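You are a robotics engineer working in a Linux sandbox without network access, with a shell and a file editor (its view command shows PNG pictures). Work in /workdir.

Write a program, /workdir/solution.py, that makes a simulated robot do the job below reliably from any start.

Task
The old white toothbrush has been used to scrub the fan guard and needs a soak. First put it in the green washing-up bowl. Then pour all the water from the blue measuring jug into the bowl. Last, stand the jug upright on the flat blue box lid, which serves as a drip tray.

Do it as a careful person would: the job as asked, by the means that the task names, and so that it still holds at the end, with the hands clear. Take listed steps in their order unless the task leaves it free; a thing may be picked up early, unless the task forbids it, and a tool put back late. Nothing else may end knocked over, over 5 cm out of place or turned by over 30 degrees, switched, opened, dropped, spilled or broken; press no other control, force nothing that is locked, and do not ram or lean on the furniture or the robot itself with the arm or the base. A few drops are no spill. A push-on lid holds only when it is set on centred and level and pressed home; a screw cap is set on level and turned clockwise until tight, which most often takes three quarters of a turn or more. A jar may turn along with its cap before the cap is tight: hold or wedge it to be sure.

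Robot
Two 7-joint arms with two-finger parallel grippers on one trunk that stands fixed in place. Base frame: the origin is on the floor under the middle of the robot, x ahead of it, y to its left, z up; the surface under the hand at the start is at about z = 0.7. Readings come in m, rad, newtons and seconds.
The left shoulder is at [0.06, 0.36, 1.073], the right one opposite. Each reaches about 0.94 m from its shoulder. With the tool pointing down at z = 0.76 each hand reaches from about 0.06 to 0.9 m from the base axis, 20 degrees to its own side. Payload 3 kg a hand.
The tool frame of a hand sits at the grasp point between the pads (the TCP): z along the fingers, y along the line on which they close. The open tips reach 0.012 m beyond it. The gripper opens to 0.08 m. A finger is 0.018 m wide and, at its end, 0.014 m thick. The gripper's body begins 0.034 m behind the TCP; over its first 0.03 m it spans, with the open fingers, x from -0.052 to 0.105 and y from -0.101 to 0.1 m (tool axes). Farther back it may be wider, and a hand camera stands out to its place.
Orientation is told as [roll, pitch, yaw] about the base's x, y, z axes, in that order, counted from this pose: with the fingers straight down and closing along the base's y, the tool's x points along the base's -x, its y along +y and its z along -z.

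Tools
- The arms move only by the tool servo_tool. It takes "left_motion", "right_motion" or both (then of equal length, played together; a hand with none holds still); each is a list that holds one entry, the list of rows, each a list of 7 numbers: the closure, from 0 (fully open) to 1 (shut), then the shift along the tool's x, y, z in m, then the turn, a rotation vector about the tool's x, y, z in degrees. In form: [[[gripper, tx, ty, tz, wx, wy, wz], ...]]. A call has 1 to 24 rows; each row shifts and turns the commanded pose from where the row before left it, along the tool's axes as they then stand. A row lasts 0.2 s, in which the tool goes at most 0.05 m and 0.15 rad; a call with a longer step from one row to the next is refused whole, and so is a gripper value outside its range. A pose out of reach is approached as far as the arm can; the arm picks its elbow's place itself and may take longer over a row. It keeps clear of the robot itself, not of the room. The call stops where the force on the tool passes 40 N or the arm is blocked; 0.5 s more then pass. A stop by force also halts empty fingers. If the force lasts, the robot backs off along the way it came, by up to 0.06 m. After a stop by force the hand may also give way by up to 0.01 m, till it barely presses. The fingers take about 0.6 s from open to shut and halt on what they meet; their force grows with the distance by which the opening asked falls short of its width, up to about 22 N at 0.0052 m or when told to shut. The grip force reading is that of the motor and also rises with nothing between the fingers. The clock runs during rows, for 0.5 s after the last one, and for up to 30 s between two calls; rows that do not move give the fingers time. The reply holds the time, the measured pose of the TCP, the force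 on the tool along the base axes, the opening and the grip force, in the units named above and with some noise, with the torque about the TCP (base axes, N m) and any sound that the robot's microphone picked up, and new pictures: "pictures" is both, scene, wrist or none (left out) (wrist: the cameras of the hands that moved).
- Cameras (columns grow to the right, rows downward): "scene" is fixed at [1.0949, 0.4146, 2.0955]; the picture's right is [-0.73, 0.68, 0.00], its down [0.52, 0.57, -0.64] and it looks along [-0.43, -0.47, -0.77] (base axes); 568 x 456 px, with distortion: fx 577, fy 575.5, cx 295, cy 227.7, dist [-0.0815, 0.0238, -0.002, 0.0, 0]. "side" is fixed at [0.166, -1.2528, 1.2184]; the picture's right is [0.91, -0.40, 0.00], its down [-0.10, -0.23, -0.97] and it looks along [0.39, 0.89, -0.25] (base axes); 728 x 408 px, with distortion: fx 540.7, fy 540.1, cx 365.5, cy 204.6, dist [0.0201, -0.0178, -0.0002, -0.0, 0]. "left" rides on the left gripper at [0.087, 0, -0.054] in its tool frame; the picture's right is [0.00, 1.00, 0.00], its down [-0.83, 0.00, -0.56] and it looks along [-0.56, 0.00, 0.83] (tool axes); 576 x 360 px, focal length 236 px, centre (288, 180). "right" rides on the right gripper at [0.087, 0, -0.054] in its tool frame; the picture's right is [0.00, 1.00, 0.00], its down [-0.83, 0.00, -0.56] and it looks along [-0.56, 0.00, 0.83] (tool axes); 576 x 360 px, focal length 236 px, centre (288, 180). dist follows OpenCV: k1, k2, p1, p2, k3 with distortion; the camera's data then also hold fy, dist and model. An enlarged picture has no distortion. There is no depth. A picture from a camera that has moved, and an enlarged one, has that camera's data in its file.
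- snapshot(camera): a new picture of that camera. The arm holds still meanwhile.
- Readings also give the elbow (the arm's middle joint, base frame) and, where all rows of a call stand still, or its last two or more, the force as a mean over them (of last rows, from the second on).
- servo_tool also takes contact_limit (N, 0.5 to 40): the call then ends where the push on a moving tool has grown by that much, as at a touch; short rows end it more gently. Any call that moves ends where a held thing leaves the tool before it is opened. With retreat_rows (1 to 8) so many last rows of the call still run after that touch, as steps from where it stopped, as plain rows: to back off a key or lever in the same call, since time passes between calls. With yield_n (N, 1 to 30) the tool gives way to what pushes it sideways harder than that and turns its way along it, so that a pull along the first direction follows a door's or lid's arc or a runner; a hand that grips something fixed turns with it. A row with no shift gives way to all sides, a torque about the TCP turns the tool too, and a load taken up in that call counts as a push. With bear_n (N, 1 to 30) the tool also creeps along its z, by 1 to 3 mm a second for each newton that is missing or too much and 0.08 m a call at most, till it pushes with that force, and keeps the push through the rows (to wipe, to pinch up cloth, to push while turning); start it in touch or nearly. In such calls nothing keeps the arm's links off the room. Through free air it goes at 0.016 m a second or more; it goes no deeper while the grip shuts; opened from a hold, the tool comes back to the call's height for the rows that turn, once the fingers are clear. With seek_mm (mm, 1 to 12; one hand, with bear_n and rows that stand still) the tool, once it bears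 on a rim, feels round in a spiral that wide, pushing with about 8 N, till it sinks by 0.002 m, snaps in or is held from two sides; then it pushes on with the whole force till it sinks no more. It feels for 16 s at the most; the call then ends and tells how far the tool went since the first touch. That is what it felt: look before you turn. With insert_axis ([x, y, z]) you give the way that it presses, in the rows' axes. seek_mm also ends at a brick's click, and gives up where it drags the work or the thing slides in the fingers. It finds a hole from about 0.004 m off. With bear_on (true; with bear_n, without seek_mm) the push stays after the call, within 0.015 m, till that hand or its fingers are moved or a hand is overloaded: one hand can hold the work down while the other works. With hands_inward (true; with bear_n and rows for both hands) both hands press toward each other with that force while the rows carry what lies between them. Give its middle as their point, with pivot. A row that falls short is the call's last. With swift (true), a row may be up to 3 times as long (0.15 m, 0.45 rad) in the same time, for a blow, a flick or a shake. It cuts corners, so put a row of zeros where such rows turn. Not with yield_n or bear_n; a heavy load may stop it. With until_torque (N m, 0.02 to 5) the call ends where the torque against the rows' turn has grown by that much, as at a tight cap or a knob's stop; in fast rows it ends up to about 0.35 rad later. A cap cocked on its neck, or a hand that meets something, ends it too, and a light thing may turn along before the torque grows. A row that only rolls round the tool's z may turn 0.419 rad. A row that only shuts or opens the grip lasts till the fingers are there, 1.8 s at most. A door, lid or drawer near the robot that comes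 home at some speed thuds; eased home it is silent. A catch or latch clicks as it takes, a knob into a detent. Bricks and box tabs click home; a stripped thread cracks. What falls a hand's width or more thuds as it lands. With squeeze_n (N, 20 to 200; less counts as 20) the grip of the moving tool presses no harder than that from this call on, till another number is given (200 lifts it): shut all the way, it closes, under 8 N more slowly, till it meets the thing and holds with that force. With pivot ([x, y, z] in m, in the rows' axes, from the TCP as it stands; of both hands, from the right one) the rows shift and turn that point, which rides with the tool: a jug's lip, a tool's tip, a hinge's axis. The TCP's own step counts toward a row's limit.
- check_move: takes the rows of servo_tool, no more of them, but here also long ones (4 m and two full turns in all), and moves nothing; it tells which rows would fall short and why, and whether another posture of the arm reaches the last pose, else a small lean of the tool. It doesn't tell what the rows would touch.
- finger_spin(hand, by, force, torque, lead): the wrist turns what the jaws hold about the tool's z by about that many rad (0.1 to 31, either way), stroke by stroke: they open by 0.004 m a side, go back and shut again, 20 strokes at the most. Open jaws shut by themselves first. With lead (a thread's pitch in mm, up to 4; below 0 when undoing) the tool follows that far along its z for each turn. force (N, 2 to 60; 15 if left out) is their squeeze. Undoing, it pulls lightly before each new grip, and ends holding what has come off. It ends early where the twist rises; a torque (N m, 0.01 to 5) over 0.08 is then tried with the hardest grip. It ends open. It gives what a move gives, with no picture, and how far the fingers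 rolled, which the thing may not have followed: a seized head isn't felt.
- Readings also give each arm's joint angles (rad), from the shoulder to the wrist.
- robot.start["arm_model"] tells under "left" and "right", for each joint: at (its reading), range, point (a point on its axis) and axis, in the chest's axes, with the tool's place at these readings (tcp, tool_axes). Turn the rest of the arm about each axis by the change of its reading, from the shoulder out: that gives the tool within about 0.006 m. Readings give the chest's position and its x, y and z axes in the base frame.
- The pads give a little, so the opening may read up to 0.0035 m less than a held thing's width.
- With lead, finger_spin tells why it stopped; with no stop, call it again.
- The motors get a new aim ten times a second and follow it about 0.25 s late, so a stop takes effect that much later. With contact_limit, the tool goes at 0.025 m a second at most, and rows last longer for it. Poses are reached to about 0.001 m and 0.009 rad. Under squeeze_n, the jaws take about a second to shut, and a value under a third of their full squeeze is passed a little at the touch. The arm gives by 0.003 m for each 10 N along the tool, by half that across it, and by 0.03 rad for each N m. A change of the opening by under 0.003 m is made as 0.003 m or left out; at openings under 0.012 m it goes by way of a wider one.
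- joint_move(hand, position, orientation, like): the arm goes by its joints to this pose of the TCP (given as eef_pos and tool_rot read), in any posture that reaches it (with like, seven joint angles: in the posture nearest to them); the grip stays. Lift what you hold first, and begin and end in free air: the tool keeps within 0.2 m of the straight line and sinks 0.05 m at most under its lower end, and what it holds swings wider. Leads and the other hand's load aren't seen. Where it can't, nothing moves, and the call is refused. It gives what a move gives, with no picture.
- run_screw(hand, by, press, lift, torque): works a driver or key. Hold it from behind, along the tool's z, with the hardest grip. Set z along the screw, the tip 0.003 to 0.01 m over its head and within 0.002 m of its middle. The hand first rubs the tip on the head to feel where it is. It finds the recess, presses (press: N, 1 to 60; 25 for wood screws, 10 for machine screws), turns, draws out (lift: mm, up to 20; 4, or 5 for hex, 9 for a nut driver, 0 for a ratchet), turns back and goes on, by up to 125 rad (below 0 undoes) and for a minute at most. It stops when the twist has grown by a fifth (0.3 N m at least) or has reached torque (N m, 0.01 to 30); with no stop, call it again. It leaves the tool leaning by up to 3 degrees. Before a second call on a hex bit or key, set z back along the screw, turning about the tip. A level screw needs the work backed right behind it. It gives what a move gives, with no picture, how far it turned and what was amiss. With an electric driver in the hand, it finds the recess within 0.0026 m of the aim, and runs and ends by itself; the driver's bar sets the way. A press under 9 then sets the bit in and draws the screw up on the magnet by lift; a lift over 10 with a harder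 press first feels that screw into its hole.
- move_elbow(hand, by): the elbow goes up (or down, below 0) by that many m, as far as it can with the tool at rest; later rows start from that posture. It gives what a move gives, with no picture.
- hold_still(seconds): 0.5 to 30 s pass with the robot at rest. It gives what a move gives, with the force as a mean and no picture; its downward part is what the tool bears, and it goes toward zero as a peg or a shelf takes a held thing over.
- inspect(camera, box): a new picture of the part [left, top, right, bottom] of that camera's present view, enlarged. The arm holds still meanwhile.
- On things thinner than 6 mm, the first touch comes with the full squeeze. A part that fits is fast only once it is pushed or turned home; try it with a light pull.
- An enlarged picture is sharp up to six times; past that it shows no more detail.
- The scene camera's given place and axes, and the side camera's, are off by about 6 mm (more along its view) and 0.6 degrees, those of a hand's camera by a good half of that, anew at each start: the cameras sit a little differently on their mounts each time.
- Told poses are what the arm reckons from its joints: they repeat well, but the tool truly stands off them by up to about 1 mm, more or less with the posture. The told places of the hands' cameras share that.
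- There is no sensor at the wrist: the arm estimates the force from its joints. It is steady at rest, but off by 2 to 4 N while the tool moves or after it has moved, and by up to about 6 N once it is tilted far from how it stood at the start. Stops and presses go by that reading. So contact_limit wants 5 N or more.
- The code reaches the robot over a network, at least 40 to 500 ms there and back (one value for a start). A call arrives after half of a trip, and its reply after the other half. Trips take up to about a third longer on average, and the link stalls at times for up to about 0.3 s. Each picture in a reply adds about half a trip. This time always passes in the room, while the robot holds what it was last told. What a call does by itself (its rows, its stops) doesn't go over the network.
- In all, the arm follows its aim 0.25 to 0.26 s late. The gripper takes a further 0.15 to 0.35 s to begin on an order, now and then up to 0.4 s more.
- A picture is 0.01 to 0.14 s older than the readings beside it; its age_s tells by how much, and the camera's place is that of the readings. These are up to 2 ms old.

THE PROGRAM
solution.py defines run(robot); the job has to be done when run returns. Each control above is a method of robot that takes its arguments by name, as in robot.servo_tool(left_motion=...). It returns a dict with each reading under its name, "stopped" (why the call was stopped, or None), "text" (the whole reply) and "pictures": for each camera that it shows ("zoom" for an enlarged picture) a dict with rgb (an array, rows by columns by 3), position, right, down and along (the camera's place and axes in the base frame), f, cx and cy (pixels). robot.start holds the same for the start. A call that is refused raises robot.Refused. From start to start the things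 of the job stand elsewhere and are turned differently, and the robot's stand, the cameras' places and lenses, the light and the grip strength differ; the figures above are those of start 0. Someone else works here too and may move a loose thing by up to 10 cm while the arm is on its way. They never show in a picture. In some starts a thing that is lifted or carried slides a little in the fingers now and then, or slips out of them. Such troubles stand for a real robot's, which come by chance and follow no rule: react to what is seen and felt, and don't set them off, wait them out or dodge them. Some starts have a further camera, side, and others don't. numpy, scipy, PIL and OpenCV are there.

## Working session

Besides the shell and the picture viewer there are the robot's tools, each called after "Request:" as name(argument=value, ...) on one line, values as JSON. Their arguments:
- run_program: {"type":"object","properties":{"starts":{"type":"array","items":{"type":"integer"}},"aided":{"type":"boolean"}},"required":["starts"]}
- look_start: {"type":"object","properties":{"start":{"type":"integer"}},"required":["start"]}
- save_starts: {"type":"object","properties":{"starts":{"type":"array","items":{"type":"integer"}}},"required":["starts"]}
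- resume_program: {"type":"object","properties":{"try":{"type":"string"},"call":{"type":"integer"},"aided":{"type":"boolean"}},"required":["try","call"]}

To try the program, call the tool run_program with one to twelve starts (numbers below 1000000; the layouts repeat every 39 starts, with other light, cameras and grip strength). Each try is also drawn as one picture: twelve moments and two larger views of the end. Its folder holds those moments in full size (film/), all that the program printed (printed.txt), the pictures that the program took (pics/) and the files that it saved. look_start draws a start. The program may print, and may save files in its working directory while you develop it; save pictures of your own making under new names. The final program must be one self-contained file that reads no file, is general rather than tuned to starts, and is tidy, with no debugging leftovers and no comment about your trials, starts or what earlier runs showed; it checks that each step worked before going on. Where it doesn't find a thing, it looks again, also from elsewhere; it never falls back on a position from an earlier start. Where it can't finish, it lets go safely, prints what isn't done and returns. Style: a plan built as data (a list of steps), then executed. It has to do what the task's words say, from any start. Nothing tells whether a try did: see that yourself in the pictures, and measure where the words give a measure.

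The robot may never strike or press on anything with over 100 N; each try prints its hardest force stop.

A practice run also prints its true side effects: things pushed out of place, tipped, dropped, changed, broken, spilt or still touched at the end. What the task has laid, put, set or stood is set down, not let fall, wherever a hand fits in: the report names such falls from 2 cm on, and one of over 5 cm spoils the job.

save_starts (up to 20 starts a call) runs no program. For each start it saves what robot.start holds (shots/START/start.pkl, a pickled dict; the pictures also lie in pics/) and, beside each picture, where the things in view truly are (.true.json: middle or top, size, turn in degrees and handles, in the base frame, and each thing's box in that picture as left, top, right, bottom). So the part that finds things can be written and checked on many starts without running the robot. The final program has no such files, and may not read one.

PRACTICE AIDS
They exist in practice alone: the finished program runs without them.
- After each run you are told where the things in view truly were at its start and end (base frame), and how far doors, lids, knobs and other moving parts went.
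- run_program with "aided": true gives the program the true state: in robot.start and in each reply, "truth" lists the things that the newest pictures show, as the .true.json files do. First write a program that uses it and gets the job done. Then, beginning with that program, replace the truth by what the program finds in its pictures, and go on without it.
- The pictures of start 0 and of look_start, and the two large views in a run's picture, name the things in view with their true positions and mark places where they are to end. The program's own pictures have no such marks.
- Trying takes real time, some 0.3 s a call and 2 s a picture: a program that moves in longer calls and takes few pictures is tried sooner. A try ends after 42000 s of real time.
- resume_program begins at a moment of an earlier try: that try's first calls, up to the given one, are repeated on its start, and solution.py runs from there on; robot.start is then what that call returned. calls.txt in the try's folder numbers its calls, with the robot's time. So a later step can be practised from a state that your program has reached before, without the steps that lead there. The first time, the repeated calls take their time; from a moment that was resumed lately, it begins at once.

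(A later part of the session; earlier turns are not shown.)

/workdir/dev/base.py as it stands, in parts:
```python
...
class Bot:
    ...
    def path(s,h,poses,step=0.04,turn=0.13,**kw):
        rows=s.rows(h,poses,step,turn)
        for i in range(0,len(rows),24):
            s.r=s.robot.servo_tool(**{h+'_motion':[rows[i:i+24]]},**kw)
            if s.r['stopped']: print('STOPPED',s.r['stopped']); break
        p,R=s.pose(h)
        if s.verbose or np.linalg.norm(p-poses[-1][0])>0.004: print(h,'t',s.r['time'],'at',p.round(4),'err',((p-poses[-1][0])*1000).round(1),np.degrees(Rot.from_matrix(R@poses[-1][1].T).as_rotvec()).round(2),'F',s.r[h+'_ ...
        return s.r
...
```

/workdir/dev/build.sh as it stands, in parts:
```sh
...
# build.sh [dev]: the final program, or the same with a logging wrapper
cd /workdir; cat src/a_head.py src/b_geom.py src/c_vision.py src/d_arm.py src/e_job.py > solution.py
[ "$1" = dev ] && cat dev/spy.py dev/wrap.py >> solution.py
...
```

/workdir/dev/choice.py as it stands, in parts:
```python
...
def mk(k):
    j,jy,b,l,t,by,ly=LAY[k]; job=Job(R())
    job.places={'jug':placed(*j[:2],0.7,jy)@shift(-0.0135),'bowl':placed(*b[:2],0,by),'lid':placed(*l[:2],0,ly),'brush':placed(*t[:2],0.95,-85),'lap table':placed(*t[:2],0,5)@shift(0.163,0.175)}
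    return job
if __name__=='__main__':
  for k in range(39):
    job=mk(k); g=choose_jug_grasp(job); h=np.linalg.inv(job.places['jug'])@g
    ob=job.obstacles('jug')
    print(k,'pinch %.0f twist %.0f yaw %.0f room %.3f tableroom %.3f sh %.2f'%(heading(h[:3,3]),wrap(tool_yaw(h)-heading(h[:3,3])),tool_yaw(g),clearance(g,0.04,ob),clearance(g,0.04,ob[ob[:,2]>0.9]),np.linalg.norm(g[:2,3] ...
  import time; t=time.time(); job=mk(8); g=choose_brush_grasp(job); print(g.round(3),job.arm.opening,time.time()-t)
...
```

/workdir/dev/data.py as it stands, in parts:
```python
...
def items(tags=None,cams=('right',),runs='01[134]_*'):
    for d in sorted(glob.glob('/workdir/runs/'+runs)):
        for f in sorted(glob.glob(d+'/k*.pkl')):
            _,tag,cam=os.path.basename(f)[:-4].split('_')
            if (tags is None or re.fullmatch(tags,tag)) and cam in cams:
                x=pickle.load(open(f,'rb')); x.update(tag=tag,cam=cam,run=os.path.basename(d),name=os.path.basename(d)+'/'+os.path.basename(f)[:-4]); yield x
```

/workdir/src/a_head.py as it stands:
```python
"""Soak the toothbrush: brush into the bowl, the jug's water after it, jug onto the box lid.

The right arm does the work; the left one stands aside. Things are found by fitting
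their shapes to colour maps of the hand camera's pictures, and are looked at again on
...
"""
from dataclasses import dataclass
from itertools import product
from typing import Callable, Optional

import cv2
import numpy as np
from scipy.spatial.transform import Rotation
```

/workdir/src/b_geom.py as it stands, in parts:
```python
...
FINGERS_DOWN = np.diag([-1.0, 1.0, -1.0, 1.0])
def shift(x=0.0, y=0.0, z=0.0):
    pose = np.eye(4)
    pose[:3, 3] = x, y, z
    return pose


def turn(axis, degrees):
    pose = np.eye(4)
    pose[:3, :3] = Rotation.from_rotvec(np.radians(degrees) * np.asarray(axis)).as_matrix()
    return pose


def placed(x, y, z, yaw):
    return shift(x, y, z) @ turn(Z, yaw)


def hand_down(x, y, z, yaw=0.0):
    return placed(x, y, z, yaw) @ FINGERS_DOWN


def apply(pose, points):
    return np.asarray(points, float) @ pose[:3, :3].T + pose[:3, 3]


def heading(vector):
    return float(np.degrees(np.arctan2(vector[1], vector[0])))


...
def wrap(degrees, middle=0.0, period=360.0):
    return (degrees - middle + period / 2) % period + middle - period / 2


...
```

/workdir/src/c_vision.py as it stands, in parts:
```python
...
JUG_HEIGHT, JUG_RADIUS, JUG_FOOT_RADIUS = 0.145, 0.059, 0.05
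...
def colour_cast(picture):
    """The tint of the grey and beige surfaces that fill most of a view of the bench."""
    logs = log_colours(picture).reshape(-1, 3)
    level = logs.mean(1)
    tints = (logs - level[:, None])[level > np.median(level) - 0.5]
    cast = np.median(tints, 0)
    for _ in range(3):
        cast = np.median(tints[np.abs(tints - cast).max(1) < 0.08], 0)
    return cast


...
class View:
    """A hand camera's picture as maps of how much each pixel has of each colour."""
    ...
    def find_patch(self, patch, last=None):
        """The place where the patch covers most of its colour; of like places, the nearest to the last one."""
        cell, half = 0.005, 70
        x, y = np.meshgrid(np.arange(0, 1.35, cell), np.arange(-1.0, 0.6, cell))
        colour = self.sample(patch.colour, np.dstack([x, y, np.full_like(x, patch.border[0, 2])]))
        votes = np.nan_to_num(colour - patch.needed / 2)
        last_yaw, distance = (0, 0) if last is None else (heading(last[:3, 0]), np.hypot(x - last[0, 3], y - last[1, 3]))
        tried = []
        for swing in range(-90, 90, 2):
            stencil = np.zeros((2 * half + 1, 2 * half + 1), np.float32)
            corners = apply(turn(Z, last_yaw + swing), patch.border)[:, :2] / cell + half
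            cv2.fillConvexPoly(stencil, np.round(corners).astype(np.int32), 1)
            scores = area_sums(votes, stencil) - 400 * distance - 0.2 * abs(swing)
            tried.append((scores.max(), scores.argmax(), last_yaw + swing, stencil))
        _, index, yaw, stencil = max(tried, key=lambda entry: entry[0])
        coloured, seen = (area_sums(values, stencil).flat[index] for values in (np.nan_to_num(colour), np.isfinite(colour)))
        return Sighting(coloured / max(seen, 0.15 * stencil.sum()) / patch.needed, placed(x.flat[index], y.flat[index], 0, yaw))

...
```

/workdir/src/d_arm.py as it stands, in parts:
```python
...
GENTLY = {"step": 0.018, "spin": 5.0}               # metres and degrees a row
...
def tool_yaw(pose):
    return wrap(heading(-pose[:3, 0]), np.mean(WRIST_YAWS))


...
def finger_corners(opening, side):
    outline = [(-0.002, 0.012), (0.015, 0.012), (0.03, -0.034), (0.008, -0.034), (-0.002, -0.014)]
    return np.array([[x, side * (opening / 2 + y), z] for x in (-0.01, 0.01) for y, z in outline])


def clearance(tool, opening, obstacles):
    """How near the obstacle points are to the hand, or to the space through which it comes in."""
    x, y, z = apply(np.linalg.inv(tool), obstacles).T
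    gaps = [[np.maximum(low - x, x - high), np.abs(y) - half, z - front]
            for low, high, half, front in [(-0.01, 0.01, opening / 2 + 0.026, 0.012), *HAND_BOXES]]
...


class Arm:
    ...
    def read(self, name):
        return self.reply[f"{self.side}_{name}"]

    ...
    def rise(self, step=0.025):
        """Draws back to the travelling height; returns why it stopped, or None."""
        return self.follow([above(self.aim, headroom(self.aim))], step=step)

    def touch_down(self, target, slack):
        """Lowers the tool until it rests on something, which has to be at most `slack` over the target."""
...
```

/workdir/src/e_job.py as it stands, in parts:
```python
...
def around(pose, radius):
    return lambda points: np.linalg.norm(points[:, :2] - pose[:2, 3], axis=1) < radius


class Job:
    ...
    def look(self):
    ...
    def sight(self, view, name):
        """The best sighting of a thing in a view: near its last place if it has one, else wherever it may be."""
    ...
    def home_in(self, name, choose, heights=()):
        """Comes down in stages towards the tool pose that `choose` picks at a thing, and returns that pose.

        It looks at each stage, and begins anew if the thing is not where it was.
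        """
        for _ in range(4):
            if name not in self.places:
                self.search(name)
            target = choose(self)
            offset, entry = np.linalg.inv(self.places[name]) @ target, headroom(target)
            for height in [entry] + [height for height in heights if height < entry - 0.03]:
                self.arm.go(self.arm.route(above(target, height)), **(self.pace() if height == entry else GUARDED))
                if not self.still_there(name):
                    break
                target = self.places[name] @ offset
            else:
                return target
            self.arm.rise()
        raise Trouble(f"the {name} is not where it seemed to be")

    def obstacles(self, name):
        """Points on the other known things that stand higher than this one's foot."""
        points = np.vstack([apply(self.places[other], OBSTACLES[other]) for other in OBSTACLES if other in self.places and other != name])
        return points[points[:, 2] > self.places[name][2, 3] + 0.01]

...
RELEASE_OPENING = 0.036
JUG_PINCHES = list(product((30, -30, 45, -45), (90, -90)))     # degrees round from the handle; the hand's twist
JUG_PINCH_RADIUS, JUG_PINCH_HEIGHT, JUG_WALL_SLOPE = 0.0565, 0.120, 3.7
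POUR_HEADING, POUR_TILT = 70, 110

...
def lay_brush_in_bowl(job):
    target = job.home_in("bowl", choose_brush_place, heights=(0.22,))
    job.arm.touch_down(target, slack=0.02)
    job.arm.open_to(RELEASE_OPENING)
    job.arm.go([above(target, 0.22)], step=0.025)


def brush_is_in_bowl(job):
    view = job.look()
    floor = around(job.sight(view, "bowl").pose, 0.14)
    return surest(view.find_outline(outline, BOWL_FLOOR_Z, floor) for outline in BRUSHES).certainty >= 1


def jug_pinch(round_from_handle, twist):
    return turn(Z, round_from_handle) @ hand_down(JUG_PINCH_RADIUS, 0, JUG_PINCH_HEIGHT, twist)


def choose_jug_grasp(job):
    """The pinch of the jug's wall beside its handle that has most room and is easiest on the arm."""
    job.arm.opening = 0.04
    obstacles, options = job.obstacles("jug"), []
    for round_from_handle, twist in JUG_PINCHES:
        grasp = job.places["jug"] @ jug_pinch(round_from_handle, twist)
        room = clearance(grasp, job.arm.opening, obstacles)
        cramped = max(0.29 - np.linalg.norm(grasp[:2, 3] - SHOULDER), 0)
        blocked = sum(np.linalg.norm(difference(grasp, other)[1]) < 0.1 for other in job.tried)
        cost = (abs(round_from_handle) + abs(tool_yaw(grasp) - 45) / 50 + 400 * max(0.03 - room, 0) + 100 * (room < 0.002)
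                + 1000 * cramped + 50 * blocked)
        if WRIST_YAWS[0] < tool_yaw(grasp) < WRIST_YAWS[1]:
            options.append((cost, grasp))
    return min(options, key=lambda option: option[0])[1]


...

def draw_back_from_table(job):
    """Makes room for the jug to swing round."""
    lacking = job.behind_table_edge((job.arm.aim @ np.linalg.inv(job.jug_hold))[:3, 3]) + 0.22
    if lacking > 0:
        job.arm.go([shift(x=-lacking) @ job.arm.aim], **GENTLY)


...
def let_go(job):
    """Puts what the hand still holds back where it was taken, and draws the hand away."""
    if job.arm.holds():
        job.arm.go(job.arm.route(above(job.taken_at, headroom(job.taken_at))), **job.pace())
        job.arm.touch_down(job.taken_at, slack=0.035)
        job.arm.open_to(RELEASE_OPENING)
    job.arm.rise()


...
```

View /workdir/dev/m1.png

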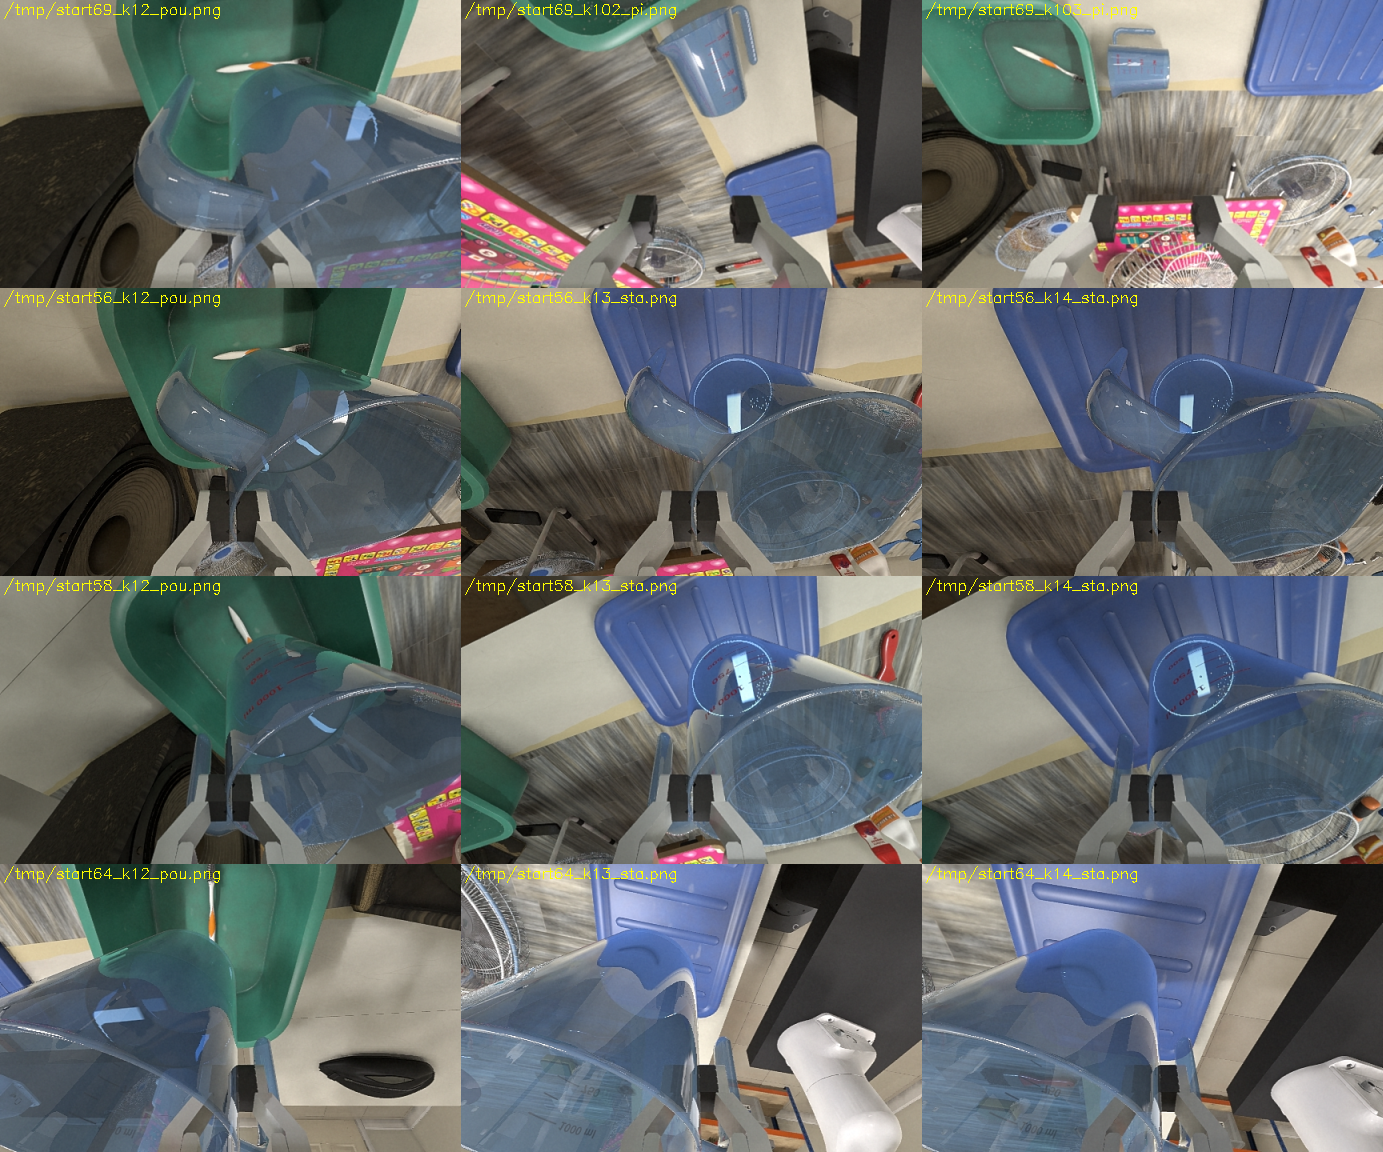

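```bash
cd /workdir; python - <<'EOF'
s=open('src/e_job.py').read()
def rep(a,b):
    global s
    assert a in s,a
    s=s.replace(a,b)
rep('job.home_in("bowl", choose_brush_place, heights=(0.22,))','job.home_in("bowl", choose_brush_place)')
rep('''    view = job.look()
    floor = around(job.sight(view, "bowl").pose, 0.14)
''','''    view, floor = job.look(), around(job.places["bowl"], 0.14)
''')
rep('''    draw_back_from_table(job)
    target = job.home_in("lid", choose_jug_place, heights=(0.08,))
    job.arm.touch_down(target, slack=0.035)
''','''    make_room_to_swing(job)
    job.arm.touch_down(job.home_in("lid", choose_jug_place), slack=MOST_SLIDE)
''')
rep('''def draw_back_from_table(job):
    """Makes room for the jug to swing round."""
''','''def make_room_to_swing(job):
    """Raises the jug clear of the bowl and draws it back from the lap table."""
    job.arm.rise(step=GENTLY["step"])
''')
rep("    draw_back_from_table(job)\n","    make_room_to_swing(job)\n")
rep("job.arm.touch_down(job.taken_at, slack=0.035)","job.arm.touch_down(job.taken_at, slack=MOST_SLIDE)")
rep('''JUG_PINCHES = list(product((30, -30, 45, -45), (90, -90)))     # degrees round from the handle; the hand's twist
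JUG_PINCH_RADIUS, JUG_PINCH_HEIGHT, JUG_WALL_SLOPE = 0.0565, 0.120, 3.7
''','''MOST_SLIDE = 0.045                                  # how far the jug can sink in the fingers and still be held
JUG_PINCH_RADIUS, JUG_WALL_SLOPE = 0.056, 3.7
''')
rep('''def jug_pinch(round_from_handle, twist):
    return turn(Z, round_from_handle) @ hand_down(JUG_PINCH_RADIUS, 0, JUG_PINCH_HEIGHT, twist)


''','')
rep('''    for round_from_handle, twist in JUG_PINCHES:
        grasp = job.places["jug"] @ jug_pinch(round_from_handle, twist)
''','''    for from_handle, twist, depth in product((30, -30, 45, -45), (90, -90), (0.03, 0.025)):
        grasp = job.places["jug"] @ turn(Z, from_handle) @ hand_down(JUG_PINCH_RADIUS, 0, JUG_HEIGHT - depth, twist)
''')
rep('''        cost = (abs(round_from_handle) + abs(tool_yaw(grasp) - 45) / 50 + 400 * max(0.03 - room, 0) + 100 * (room < 0.002)
                + 1000 * cramped + 50 * blocked)''','''        cost = (abs(from_handle) - 1000 * depth + abs(tool_yaw(grasp) - 45) / 50 + 400 * max(0.03 - room, 0)
                + 100 * (room < 0.0035) + 1000 * cramped + 50 * blocked)''')
rep("for _ in range(4):\n            if name not in","for _ in range(3):\n            if name not in")
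open('src/e_job.py','w').write(s)
s=open('src/c_vision.py').read()
rep("- 400 * distance - 0.2 * abs(swing)","- 400 * distance - abs(swing) * (last is not None)")
open('src/c_vision.py','w').write(s)
s=open('dev/choice.py').read()
s=s[:s.index("if __name__")]+'''if __name__=='__main__':
  for k in range(39):
    job=mk(k); g=choose_jug_grasp(job); h=np.linalg.inv(job.places['jug'])@g
    print('%d:%.0f/%.0f/%.0f/%.0f'%(k,heading(h[:3,3]),tool_yaw(g),(0.145-h[2,3])*1000,1000*clearance(g,0.04,job.obstacles('jug'))),end=' ')
'''
open('dev/choice.py','w').write(s)
EOF
python dev/choice.py; cat > dev/vp2.py <<'EOF'
import sys; sys.path.insert(0,'/workdir/dev')
from data import *
exec(''.join(open('/workdir/src/'+f).read() for f in ('a_head.py','b_geom.py','c_vision.py','d_arm.py','e_job.py')))
def toolpose(r):
    p=shift(*r['right_eef_pos']); p[:3,:3]=Rotation.from_euler('xyz',r['right_tool_rot']).as_matrix(); return p@FINGERS_DOWN
casts={}
def view(x):
    if x['run'] not in casts: casts[x['run']]=colour_cast(next(items('survey',runs=x['run']))['pic'])
    return View(x['pic'],casts[x['run']],[apply(toolpose(x['r']),finger_corners(x['r']['right_opening'],s)) for s in (1,-1)])
if __name__=='__main__':
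  for d in sorted(glob.glob('/workdir/runs/0[12]*'))[-17:]:
    run=os.path.basename(d); x=next(items('laybrushinbowl',runs=run),None)
    if not x: continue
    t=x['T']['washing up bowl']; P=placed(*t['centre'][:2],0,t['yaw']); v=view(x); o=[]
    for last in (P,None,P@turn(Z,88)):
        e=np.linalg.inv(P)@v.find_patch(BOWL,last).pose; o.append('%3.0f %3.0f %3.0f |'%(e[0,3]*1000,e[1,3]*1000,wrap(heading(e[:3,0]),0,180)))
    print(run,x['r']['right_eef_pos'][2],*o)
EOF
echo; python dev/vp2.py
```

```text
0:30/71/30/40 1:-30/52/30/107 2:30/124/30/24 3:30/26/30/12 4:-30/39/30/36 5:-30/80/30/7 6:-30/76/30/22 7:30/-72/30/68 8:30/-3/30/73 9:-30/65/30/63 10:30/38/30/73 11:30/32/30/37 12:30/-24/30/70 13:-30/15/30/15 14:-30/-40/30/22 15:-30/76/30/22 16:-30/47/30/32 17:30/130/30/28 18:30/134/30/74 19:-30/80/30/141 20:-45/46/30/15 21:-30/41/30/66 22:-30/94/30/11 23:-30/-40/30/44 24:30/-4/30/81 25:30/68/30/70 26:-30/67/30/117 27:-30/88/30/28 28:-30/98/30/33 29:30/45/30/5 30:-30/-42/30/47 31:-30/5/30/77 32:-30/39/30/76 33:30/42/25/4 34:-30/-3/30/7 35:30/16/30/23 36:30/23/30/21 37:30/50/30/43 38:30/107/30/52 
018_start11 1.0598   5   0   0 |   5   0   2 |   5   0   2 |
018_start21 1.059  -5   0   0 |  -5   0   0 |  -5   0   0 |
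018_start8 1.0595  -5   7   0 |  -5   7   1 |  -5   7   0 |
019_start15 1.0594  -0   5   0 |  -0   5   0 |  -0   5   0 |
019_start6 1.0593  -0   3   0 |  -0   3   0 |  -0   3   0 |
020_start56 1.0597  -0   0   0 |  -0   0   0 |  -0   0   0 |
020_start57 1.0589  -5  -1   2 |  -5  -1   2 |  -5  -1   2 |
020_start58 1.0595  -1   0   0 |   4  -0  -2 |  -1   0   0 |
020_start62 1.0582  -0   0   0 |  -0   0   0 | -20   0  88 |
020_start63 1.06 -10   0   0 | -10   0   0 | -25   0 -90 |
020_start64 1.0595  -1  -0   0 |  -1  -0   1 |  -1  -0   2 |
020_start65 1.0602   4  -5   0 |   4  -5   2 |   4  -5   2 |
020_start66 1.059   5   0   0 |   5   0   0 |   5   5   2 |
020_start68 1.0586  -0   5   0 |  -0   5   0 |  -0   5   0 |
020_start69 1.0593  -0  -5   0 |  -0  -5   0 |  -0  -5   0 |
020_start70 1.0573  -0   5   0 |  -0   5   0 |  -0   5   0 |
020_start71 1.0592  -0   0   0 |  -0  -5   0 |  -0   0   0 |
```

```bash
cd /workdir && ls && cat dev/build.sh && wc -l src/* && cat src/a_head.py src/b_geom.py
```

```text
dev
pics
runs
shots
solution.py
src
src_old
start0
#!/bin/bash
# build.sh [dev]: the final program, or the same with a logging wrapper
cd /workdir; cat src/a_head.py src/b_geom.py src/c_vision.py src/d_arm.py src/e_job.py > solution.py
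[ "$1" = dev ] && cat dev/spy.py dev/wrap.py >> solution.py
python -c "import ast;ast.parse(open('solution.py').read())"; wc -l solution.py
   14 src/a_head.py
   68 src/b_geom.py
  211 src/c_vision.py
  141 src/d_arm.py
  354 src/e_job.py
  788 total
"""Soak the toothbrush: brush into the bowl, the jug's water after it, jug onto the box lid.

The right arm does the work; the left one stands aside. Things are found by fitting
their shapes to colour maps of the hand camera's pictures, and are looked at again on
the way to them. The job is the list PLAN at the end of this file.
"""
from dataclasses import dataclass
from itertools import product
from typing import Callable, Optional

import cv2
import numpy as np
from scipy.spatial.transform import Rotation

# ---------------------------------------------------------------- geometry
# A pose is a 4 x 4 matrix in the base frame. Angles are in degrees, lengths in metres.

X, Y, Z = np.eye(3)
FINGERS_DOWN = np.diag([-1.0, 1.0, -1.0, 1.0])


def shift(x=0.0, y=0.0, z=0.0):
    pose = np.eye(4)
    pose[:3, 3] = x, y, z
    return pose


def turn(axis, degrees):
    pose = np.eye(4)
    pose[:3, :3] = Rotation.from_rotvec(np.radians(degrees) * np.asarray(axis)).as_matrix()
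    return pose


def placed(x, y, z, yaw):
    return shift(x, y, z) @ turn(Z, yaw)


def hand_down(x, y, z, yaw=0.0):
    return placed(x, y, z, yaw) @ FINGERS_DOWN


def apply(pose, points):
    return np.asarray(points, float) @ pose[:3, :3].T + pose[:3, 3]


def heading(vector):
    return float(np.degrees(np.arctan2(vector[1], vector[0])))


def direction(degrees):
    return turn(Z, degrees)[:3, 0]


def wrap(degrees, middle=0.0, period=360.0):
    return (degrees - middle + period / 2) % period + middle - period / 2


def difference(a, b):
    """The shift (base axes) and the rotation vector (a's axes, rad) from pose a to pose b."""
    return b[:3, 3] - a[:3, 3], Rotation.from_matrix(a[:3, :3].T @ b[:3, :3]).as_rotvec()


def between(a, b, share):
    move, spin = difference(a, b)
    pose = shift(*(a[:3, 3] + share * move))
    pose[:3, :3] = a[:3, :3] @ Rotation.from_rotvec(share * spin).as_matrix()
    return pose


def circle(radius, z, count=32):
    angles = (np.arange(count) + 0.5) * 2 * np.pi / count
    return np.c_[radius * np.cos(angles), radius * np.sin(angles), np.full(count, z)]


def rounded_box(length, width, corner, z, count=64):
    points = circle(corner, z)
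    points[:, :2] += np.where(points[:, :2] >= 0, 1, -1) * [length / 2 - corner, width / 2 - corner]
    points = np.vstack([points, points[:1]])
    marks = np.r_[0, np.cumsum(np.linalg.norm(np.diff(points, axis=0), axis=1))]
    return np.transpose([np.interp(np.arange(count) * marks[-1] / count, marks, values) for values in points.T])
```

```bash
cd /workdir && cat src/c_vision.py
```

```text
# ---------------------------------------------------------------- the things

BENCH_Z = 0.70
TABLE_Z, TABLE_DEPTH = BENCH_Z + 0.25, 0.39         # the pink lap table that stands on the bench
LID_Z = BENCH_Z + 0.02
BOWL_FLOOR_Z, BOWL_RIM_Z = BENCH_Z + 0.004, BENCH_Z + 0.15
JUG_HEIGHT, JUG_RADIUS, JUG_FOOT_RADIUS = 0.145, 0.059, 0.05
JUG_LIP = np.array([-0.072, 0.0, JUG_HEIGHT])       # the jug's x points to its handle
BRUSH_RADIUS = 0.0055                               # the brush's x points to its tail


@dataclass
class Patch:
    """A large thing of one colour, known by the shape of its top."""
    colour: str
    border: np.ndarray
    needed: float                                   # the least match that counts as seen


@dataclass
class Edge:
    """Points on the border of a coloured part, with the way out of it at each."""
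    colour: str
    points: np.ndarray
    normals: np.ndarray
    depth: float = 1.0                              # how far the part goes on inward


@dataclass
class Outline:
    """A small thing, known by its edges. Its fit begins with a tolerance of `coarse` and ends at `fine`."""
    edges: list
    anchor: tuple                                   # a point of it that has the first edge's colour
    coarse: float
    fine: float
    needed: float


def loop_edge(colour, points):
    tangents = np.roll(points, -1, 0) - np.roll(points, 1, 0)
    return Edge(colour, points, np.cross(tangents / np.linalg.norm(tangents, axis=1, keepdims=True), Z))


def bar_edge(colour, spine, half_width):
    normals = np.repeat([Y, -Y], len(spine), 0)
    return Edge(colour, np.vstack([spine, spine]) + half_width * normals, normals, half_width / 2)


def jug_rim():
    points = circle(JUG_RADIUS, JUG_HEIGHT, 48)
    off_lip = np.abs(np.arctan2(points[:, 1], -points[:, 0]))
    points[:, :2] /= np.cos(np.maximum(np.arccos(JUG_RADIUS / -JUG_LIP[0]) - off_lip, 0))[:, None]
    return points


def brush_outline(roll):
    """The brush on its back (roll 0) or on either side (90, -90)."""
    lying = shift(z=BRUSH_RADIUS) @ turn(X, roll)

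    def bar(colour, start, end, z, half_width):
        return bar_edge(colour, apply(lying, np.linspace([start, 0, z], [end, 0, z], 4)), half_width)

    def ends(colour, start, end, z):
        return Edge(colour, apply(lying, [[start, 0, z], [end, 0, z]]), np.array([2 * X, -2 * X]))

    edges = [bar("white", 0.04, 0.075, 0, 0.0055), bar("dark", -0.07, -0.086, 0.018, 0.0055)]
    if roll:
        edges += [bar("white", 0.025, -0.01, -0.001, 0.004), bar("white", -0.04, -0.085, 0.011, 0.002),
                  ends("dark", -0.065, -0.092, 0.018)]
    else:
        edges += [bar("orange", 0.018, -0.003, 0.003, 0.005), bar("white", -0.038, -0.058, 0.011, 0.003),
                  ends("orange", 0.028, -0.02, 0.005)]
    return Outline(edges, (0.055, 0, BRUSH_RADIUS), 0.005, 0.003, 0.7 if roll else 0.55)


BOWL = Patch("green", rounded_box(0.36, 0.32, 0.085, BOWL_RIM_Z - 0.005), 0.6)
LID = Patch("blue", rounded_box(0.40, 0.29, 0.045, LID_Z - 0.008), 0.6)
TABLE = Patch("pink", rounded_box(TABLE_DEPTH, 0.59, 0.03, TABLE_Z), 0.12)
JUG_HANDLE = bar_edge("pale blue", np.linspace([0.068, 0, 0.133], [0.09, 0, 0.131], 6), 0.011)
JUG = Outline([loop_edge("pale blue", jug_rim()), JUG_HANDLE], (0, 0, JUG_HEIGHT), 0.015, 0.002, 0.35)
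JUG_FOOT = Outline([loop_edge("pale blue", circle(0.048, 0.003))], (0, 0, 0), 0.012, 0.004, 0.33)
BRUSHES = [brush_outline(roll) for roll in (0, 90, -90)]


# ---------------------------------------------------------------- seeing

def ramp(values, low, high):
    return np.clip((values - low) / (high - low), 0, 1)


def log_colours(picture):
    return np.log(cv2.GaussianBlur(picture["rgb"].astype(np.float32), (0, 0), 0.7) + 6)


def colour_cast(picture):
    """The tint of the grey and beige surfaces that fill most of a view of the bench."""
    logs = log_colours(picture).reshape(-1, 3)
    level = logs.mean(1)
    tints = (logs - level[:, None])[level > np.median(level) - 0.5]
    cast = np.median(tints, 0)
    for _ in range(3):
        cast = np.median(tints[np.abs(tints - cast).max(1) < 0.08], 0)
    return cast


@dataclass
class Sighting:
    certainty: float                                # the match over the match needed: 1 or more counts as seen
    pose: Optional[np.ndarray] = None


def surest(sightings):
    return max(sightings, key=lambda sighting: sighting.certainty)


def area_sums(values, stencil):
    return cv2.filter2D(values.astype(np.float32), -1, stencil, borderType=cv2.BORDER_CONSTANT)


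class View:
    """A hand camera's picture as maps of how much each pixel has of each colour."""

    def __init__(self, picture, cast, hidden):
        self.position = np.array(picture["position"], float)
        lens = np.array([[picture["f"], 0, picture["cx"]], [0, picture["f"], picture["cy"]], [0, 0, 1]])
        self.projection = lens @ np.array([picture["right"], picture["down"], picture["along"]])
        logs = log_colours(picture) - cast
        red, green, blue = logs.transpose(2, 0, 1)
        maps = {"green": ramp(green - red, 0.18, 0.32) * ramp(blue - green, 0.15, 0.05),
                "blue": ramp(blue - green, 0.22, 0.34) * ramp(blue - red, 0.25, 0.4),
                "pink": ramp(red - green, 0.4, 0.7) * ramp(blue - green, 0.15, 0.3),
                "orange": ramp(red - green, 0.15, 0.35) * ramp(green - blue, 0.25, 0.6),
                "white": 2 * logs.min(2) - ramp(logs.max(2) - logs.min(2), 0.25, 0.6)}
        maps["dark"] = -2 * logs.max(2) - maps["green"]
        solid = cv2.dilate(np.maximum(maps["green"], maps["blue"]), np.ones((3, 3)))
        maps["pale blue"] = ramp(blue - red, 0.02, 0.26) * ramp(blue - green, -0.03, 0.05) * (1 - solid)
        blind = np.zeros(red.shape, np.uint8)
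        for points in hidden:
            cv2.fillConvexPoly(blind, cv2.convexHull(self.pixels(points).astype(np.int32)), 1)
        self.maps = {name: np.where(blind, np.nan, values).astype(np.float32) for name, values in maps.items()}

    def pixels(self, points):
        image = (points - self.position) @ self.projection.T
        return (image[..., :2] / np.maximum(image[..., 2:], 1e-4)).astype(np.float32)

    def sample(self, colour, points):
        """The colour's values at a grid of points; NaN where they are out of view."""
        return cv2.remap(self.maps[colour], self.pixels(points), None, cv2.INTER_LINEAR, borderValue=np.nan)

    def find_patch(self, patch, last=None):
        """The place where the patch covers most of its colour; of like places, the nearest to the last one."""
        cell, half = 0.005, 70
        x, y = np.meshgrid(np.arange(0, 1.35, cell), np.arange(-1.0, 0.6, cell))
        colour = self.sample(patch.colour, np.dstack([x, y, np.full_like(x, patch.border[0, 2])]))
        votes = np.nan_to_num(colour - patch.needed / 2)
        last_yaw, distance = (0, 0) if last is None else (heading(last[:3, 0]), np.hypot(x - last[0, 3], y - last[1, 3]))
        tried = []
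        for swing in range(-90, 90, 2):
            stencil = np.zeros((2 * half + 1, 2 * half + 1), np.float32)
            corners = apply(turn(Z, last_yaw + swing), patch.border)[:, :2] / cell + half
            cv2.fillConvexPoly(stencil, np.round(corners).astype(np.int32), 1)
            scores = area_sums(votes, stencil) - 400 * distance - abs(swing) * (last is not None)
            tried.append((scores.max(), scores.argmax(), last_yaw + swing, stencil))
        _, index, yaw, stencil = max(tried, key=lambda entry: entry[0])
        coloured, seen = (area_sums(values, stencil).flat[index] for values in (np.nan_to_num(colour), np.isfinite(colour)))
        return Sighting(coloured / max(seen, 0.15 * stencil.sum()) / patch.needed, placed(x.flat[index], y.flat[index], 0, yaw))

    def spots(self, colour, z):
        """Where the pixels that stand out in this colour lie on the level z."""
        values = self.maps[colour]
        if colour == "white":
            values = values - cv2.blur(np.nan_to_num(values, nan=np.nanmean(values)), (41, 41))
        rows, columns = np.nonzero(values > 0.5)
        rays = np.c_[columns, rows, np.ones(len(rows))] @ np.linalg.inv(self.projection).T
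        rays = rays[rays[:, 2] < -0.3]
        return self.position + rays * ((z - self.position[2]) / rays[:, 2:])

    def match(self, outline, z, places, tolerance):
        """For each place (x, y, yaw in rad) on the level z: the contrast along the outline, from 0 to 1."""
        cos, sin = np.cos(places[:, 2:]), np.sin(places[:, 2:])
        scores = []
        for edge in outline.edges:
            x, y, up = np.vstack([edge.points - min(tolerance, edge.depth) * edge.normals,
                                  edge.points + tolerance * edge.normals]).T
            points = np.dstack([places[:, :1] + cos * x - sin * y, places[:, 1:2] + sin * x + cos * y, z + up + 0 * cos])
            inside, outside = np.split(self.sample(edge.colour, points), 2, 1)
            scores.append(np.nan_to_num(np.clip(inside - outside, 0, 1)).mean(1))
        return np.exp(np.log(np.add(scores, 0.03)).mean(0)) - 0.03

    def find_outline(self, outline, z, area):
        """The outline's best place on the level z, climbing from many random ones among the points that pass `area`."""
        spots = self.spots(outline.edges[0].colour, z + outline.anchor[2])
        spots = spots[area(spots)]
        if not len(spots):
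            return Sighting(0.0)
        chance = np.random.default_rng(0)
        yaws = chance.uniform(-np.pi, np.pi, int(300 / outline.coarse))
        seeds = np.c_[chance.choice(spots[:, :2], len(yaws)) - outline.anchor[0] * np.c_[np.cos(yaws), np.sin(yaws)], yaws]
        scores = np.concatenate([self.match(outline, z, part, outline.coarse) for part in np.array_split(seeds, 6)])
        places = seeds[np.argsort(-scores)[:48]]
        for tolerance in np.r_[np.geomspace(outline.coarse, outline.fine, 10), [outline.fine] * 4]:
            steps = chance.standard_t(2, (len(places), 20, 3)) * 0.35 * tolerance * [1, 1, 15]
            steps[:, 0] = 0
            tried = places[:, None] + steps
            scores = self.match(outline, z, tried.reshape(-1, 3), tolerance).reshape(len(places), -1)
            places = tried[np.arange(len(places)), scores.argmax(1)]
        x, y, yaw = best = places[scores.max(1).argmax()]
        match = self.match(outline, z, best[None], 1.5 * outline.fine)[0]
        return Sighting(match / outline.needed, placed(x, y, z, np.degrees(yaw)))
```

```bash
cd /workdir && cat src/d_arm.py
```

```text
# ---------------------------------------------------------------- motion

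MAX_ROWS = 24
FULL_OPENING = 0.08
SHOULDER = np.array([0.06, -0.36])
WRIST_YAWS = (-100, 190)                            # the yaws that the right hand can take, fingers down
CLEAR_Z = TABLE_Z + 0.11                            # the hand travels at this height or above
GENTLY = {"step": 0.018, "spin": 5.0}               # metres and degrees a row
GUARDED = {"step": 0.02, "contact_limit": 10}
# The hand's body, camera and wrist in the tool frame: least x, most x, half width in y, front z.
HAND_BOXES = [(-0.03, 0.03, 0.103, -0.034), (-0.054, 0.112, 0.02, -0.04), (-0.046, 0.046, 0.09, -0.095)]


class Trouble(Exception):
    """A step did not go as planned."""


def tool_yaw(pose):
    return wrap(heading(-pose[:3, 0]), np.mean(WRIST_YAWS))


def above(pose, height):
    """The tool drawn back along its fingers."""
    return pose @ shift(z=-height)


def headroom(pose):
    return max(CLEAR_Z - pose[2, 3], 0) / -pose[2, 2]


def finger_corners(opening, side):
    outline = [(-0.002, 0.012), (0.015, 0.012), (0.03, -0.034), (0.008, -0.034), (-0.002, -0.014)]
    return np.array([[x, side * (opening / 2 + y), z] for x in (-0.01, 0.01) for y, z in outline])


def clearance(tool, opening, obstacles):
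    """How near the obstacle points are to the hand, or to the space through which it comes in."""
    x, y, z = apply(np.linalg.inv(tool), obstacles).T
    gaps = [[np.maximum(low - x, x - high), np.abs(y) - half, z - front]
            for low, high, half, front in [(-0.01, 0.01, opening / 2 + 0.026, 0.012), *HAND_BOXES]]
    return np.linalg.norm(np.maximum(gaps, 0), axis=1).min(initial=1.0)


class Arm:
    """One arm, moved along paths of tool poses."""

    def __init__(self, robot, side):
        self.robot, self.side = robot, side
        self.reply = robot.start
        self.aim = self.pose
        self.opening = FULL_OPENING                 # as asked for in the next rows

    def read(self, name):
        return self.reply[f"{self.side}_{name}"]

    @property
    def pose(self):
        pose = shift(*self.read("eef_pos"))
        pose[:3, :3] = Rotation.from_euler("xyz", self.read("tool_rot")).as_matrix()
        return pose @ FINGERS_DOWN

    def holds(self):
        return self.opening == 0 and self.read("opening") > 0.001

    def rows(self, poses):
        rows = []
        for last, pose in zip([self.aim, *poses], poses):
            move, spin = difference(last, pose)
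            rows.append(np.r_[1 - self.opening / FULL_OPENING, last[:3, :3].T @ move, np.degrees(spin)].tolist())
        return {f"{self.side}_motion": [rows]}

    def route(self, target):
        """The way to a pose that keeps the wrist within its range."""
        half = (tool_yaw(target) - tool_yaw(self.aim)) / 2
        return [between(self.aim @ turn(Z, -half), target @ turn(Z, half), 0.5), target]

    def reaches(self, path):
        return f"{self.side} hand would fall short" not in self.robot.check_move(**self.rows(path))

    def play(self, poses, **options):
        """Runs one call; returns why it ended early, or None."""
        self.reply = self.robot.servo_tool(**self.rows(poses), **options)
        move, spin = difference(self.pose, poses[-1])
        stop = self.reply["stopped"]
        if not stop and (np.linalg.norm(move) > 0.012 or np.linalg.norm(spin) > 0.08):
            stop = "the arm fell short of its aim"
        self.aim = self.pose if stop else poses[-1]
        return stop

    def follow(self, path, step=0.035, spin=7.0, **options):
        """Goes through the poses, easing in and out of each call; returns why it stopped, or None."""
        path = [self.aim, *path]
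        gaps = [difference(a, b) for a, b in zip(path, path[1:])]
        marks = np.cumsum([0] + [max(np.linalg.norm(move) / step, np.degrees(np.linalg.norm(angle)) / spin, 1e-6)
                                 for move, angle in gaps])
        calls = int(np.ceil(marks[-1] / (MAX_ROWS - 3)))
        count = int(np.ceil(marks[-1] / calls)) + 3
        pace = np.minimum(np.minimum(np.arange(1, count + 1), np.arange(count, 0, -1)), 4)
        for call in range(calls):
            places = np.interp((call + np.cumsum(pace) / pace.sum()) * marks[-1] / calls, marks, range(len(path)))
            legs = np.minimum(places.astype(int), len(gaps) - 1)
            stop = self.play([between(path[leg], path[leg + 1], place - leg) for leg, place in zip(legs, places)], **options)
            if stop:
                return stop
        return None

    def go(self, path, **options):
        stop = self.follow(path, **options)
        if stop:
            raise Trouble(stop)

    def rise(self, step=0.025):
        """Draws back to the travelling height; returns why it stopped, or None."""
        return self.follow([above(self.aim, headroom(self.aim))], step=step)

    def touch_down(self, target, slack):
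        """Lowers the tool until it rests on something, which has to be at most `slack` over the target."""
        self.follow([above(target, slack + 0.005)], **GUARDED)
        height = np.inf
        while self.pose[2, 3] > target[2, 3] + 0.006 and self.pose[2, 3] < height - 0.002:
            height = self.pose[2, 3]
            if not self.follow([above(target, -0.012)], step=0.004, contact_limit=7):
                raise Trouble("the hand felt nothing under it")
        if self.pose[2, 3] > target[2, 3] + slack:
            raise Trouble("something is in the hand's way")

    def open_to(self, opening):
        self.opening = opening
        self.play([self.aim] * 3)

    def wait(self, seconds):
        """Holds still; returns the weight that the hand bears."""
        self.reply = self.robot.hold_still(seconds=seconds)
        return -self.read("ft_force")[2]

    def weigh(self):
        """The weight borne, read after a short descent so that the joints' friction is alike each time."""
        self.go([shift(z=0.02) @ self.aim, self.aim], step=0.008)
        return self.wait(1.0)
```

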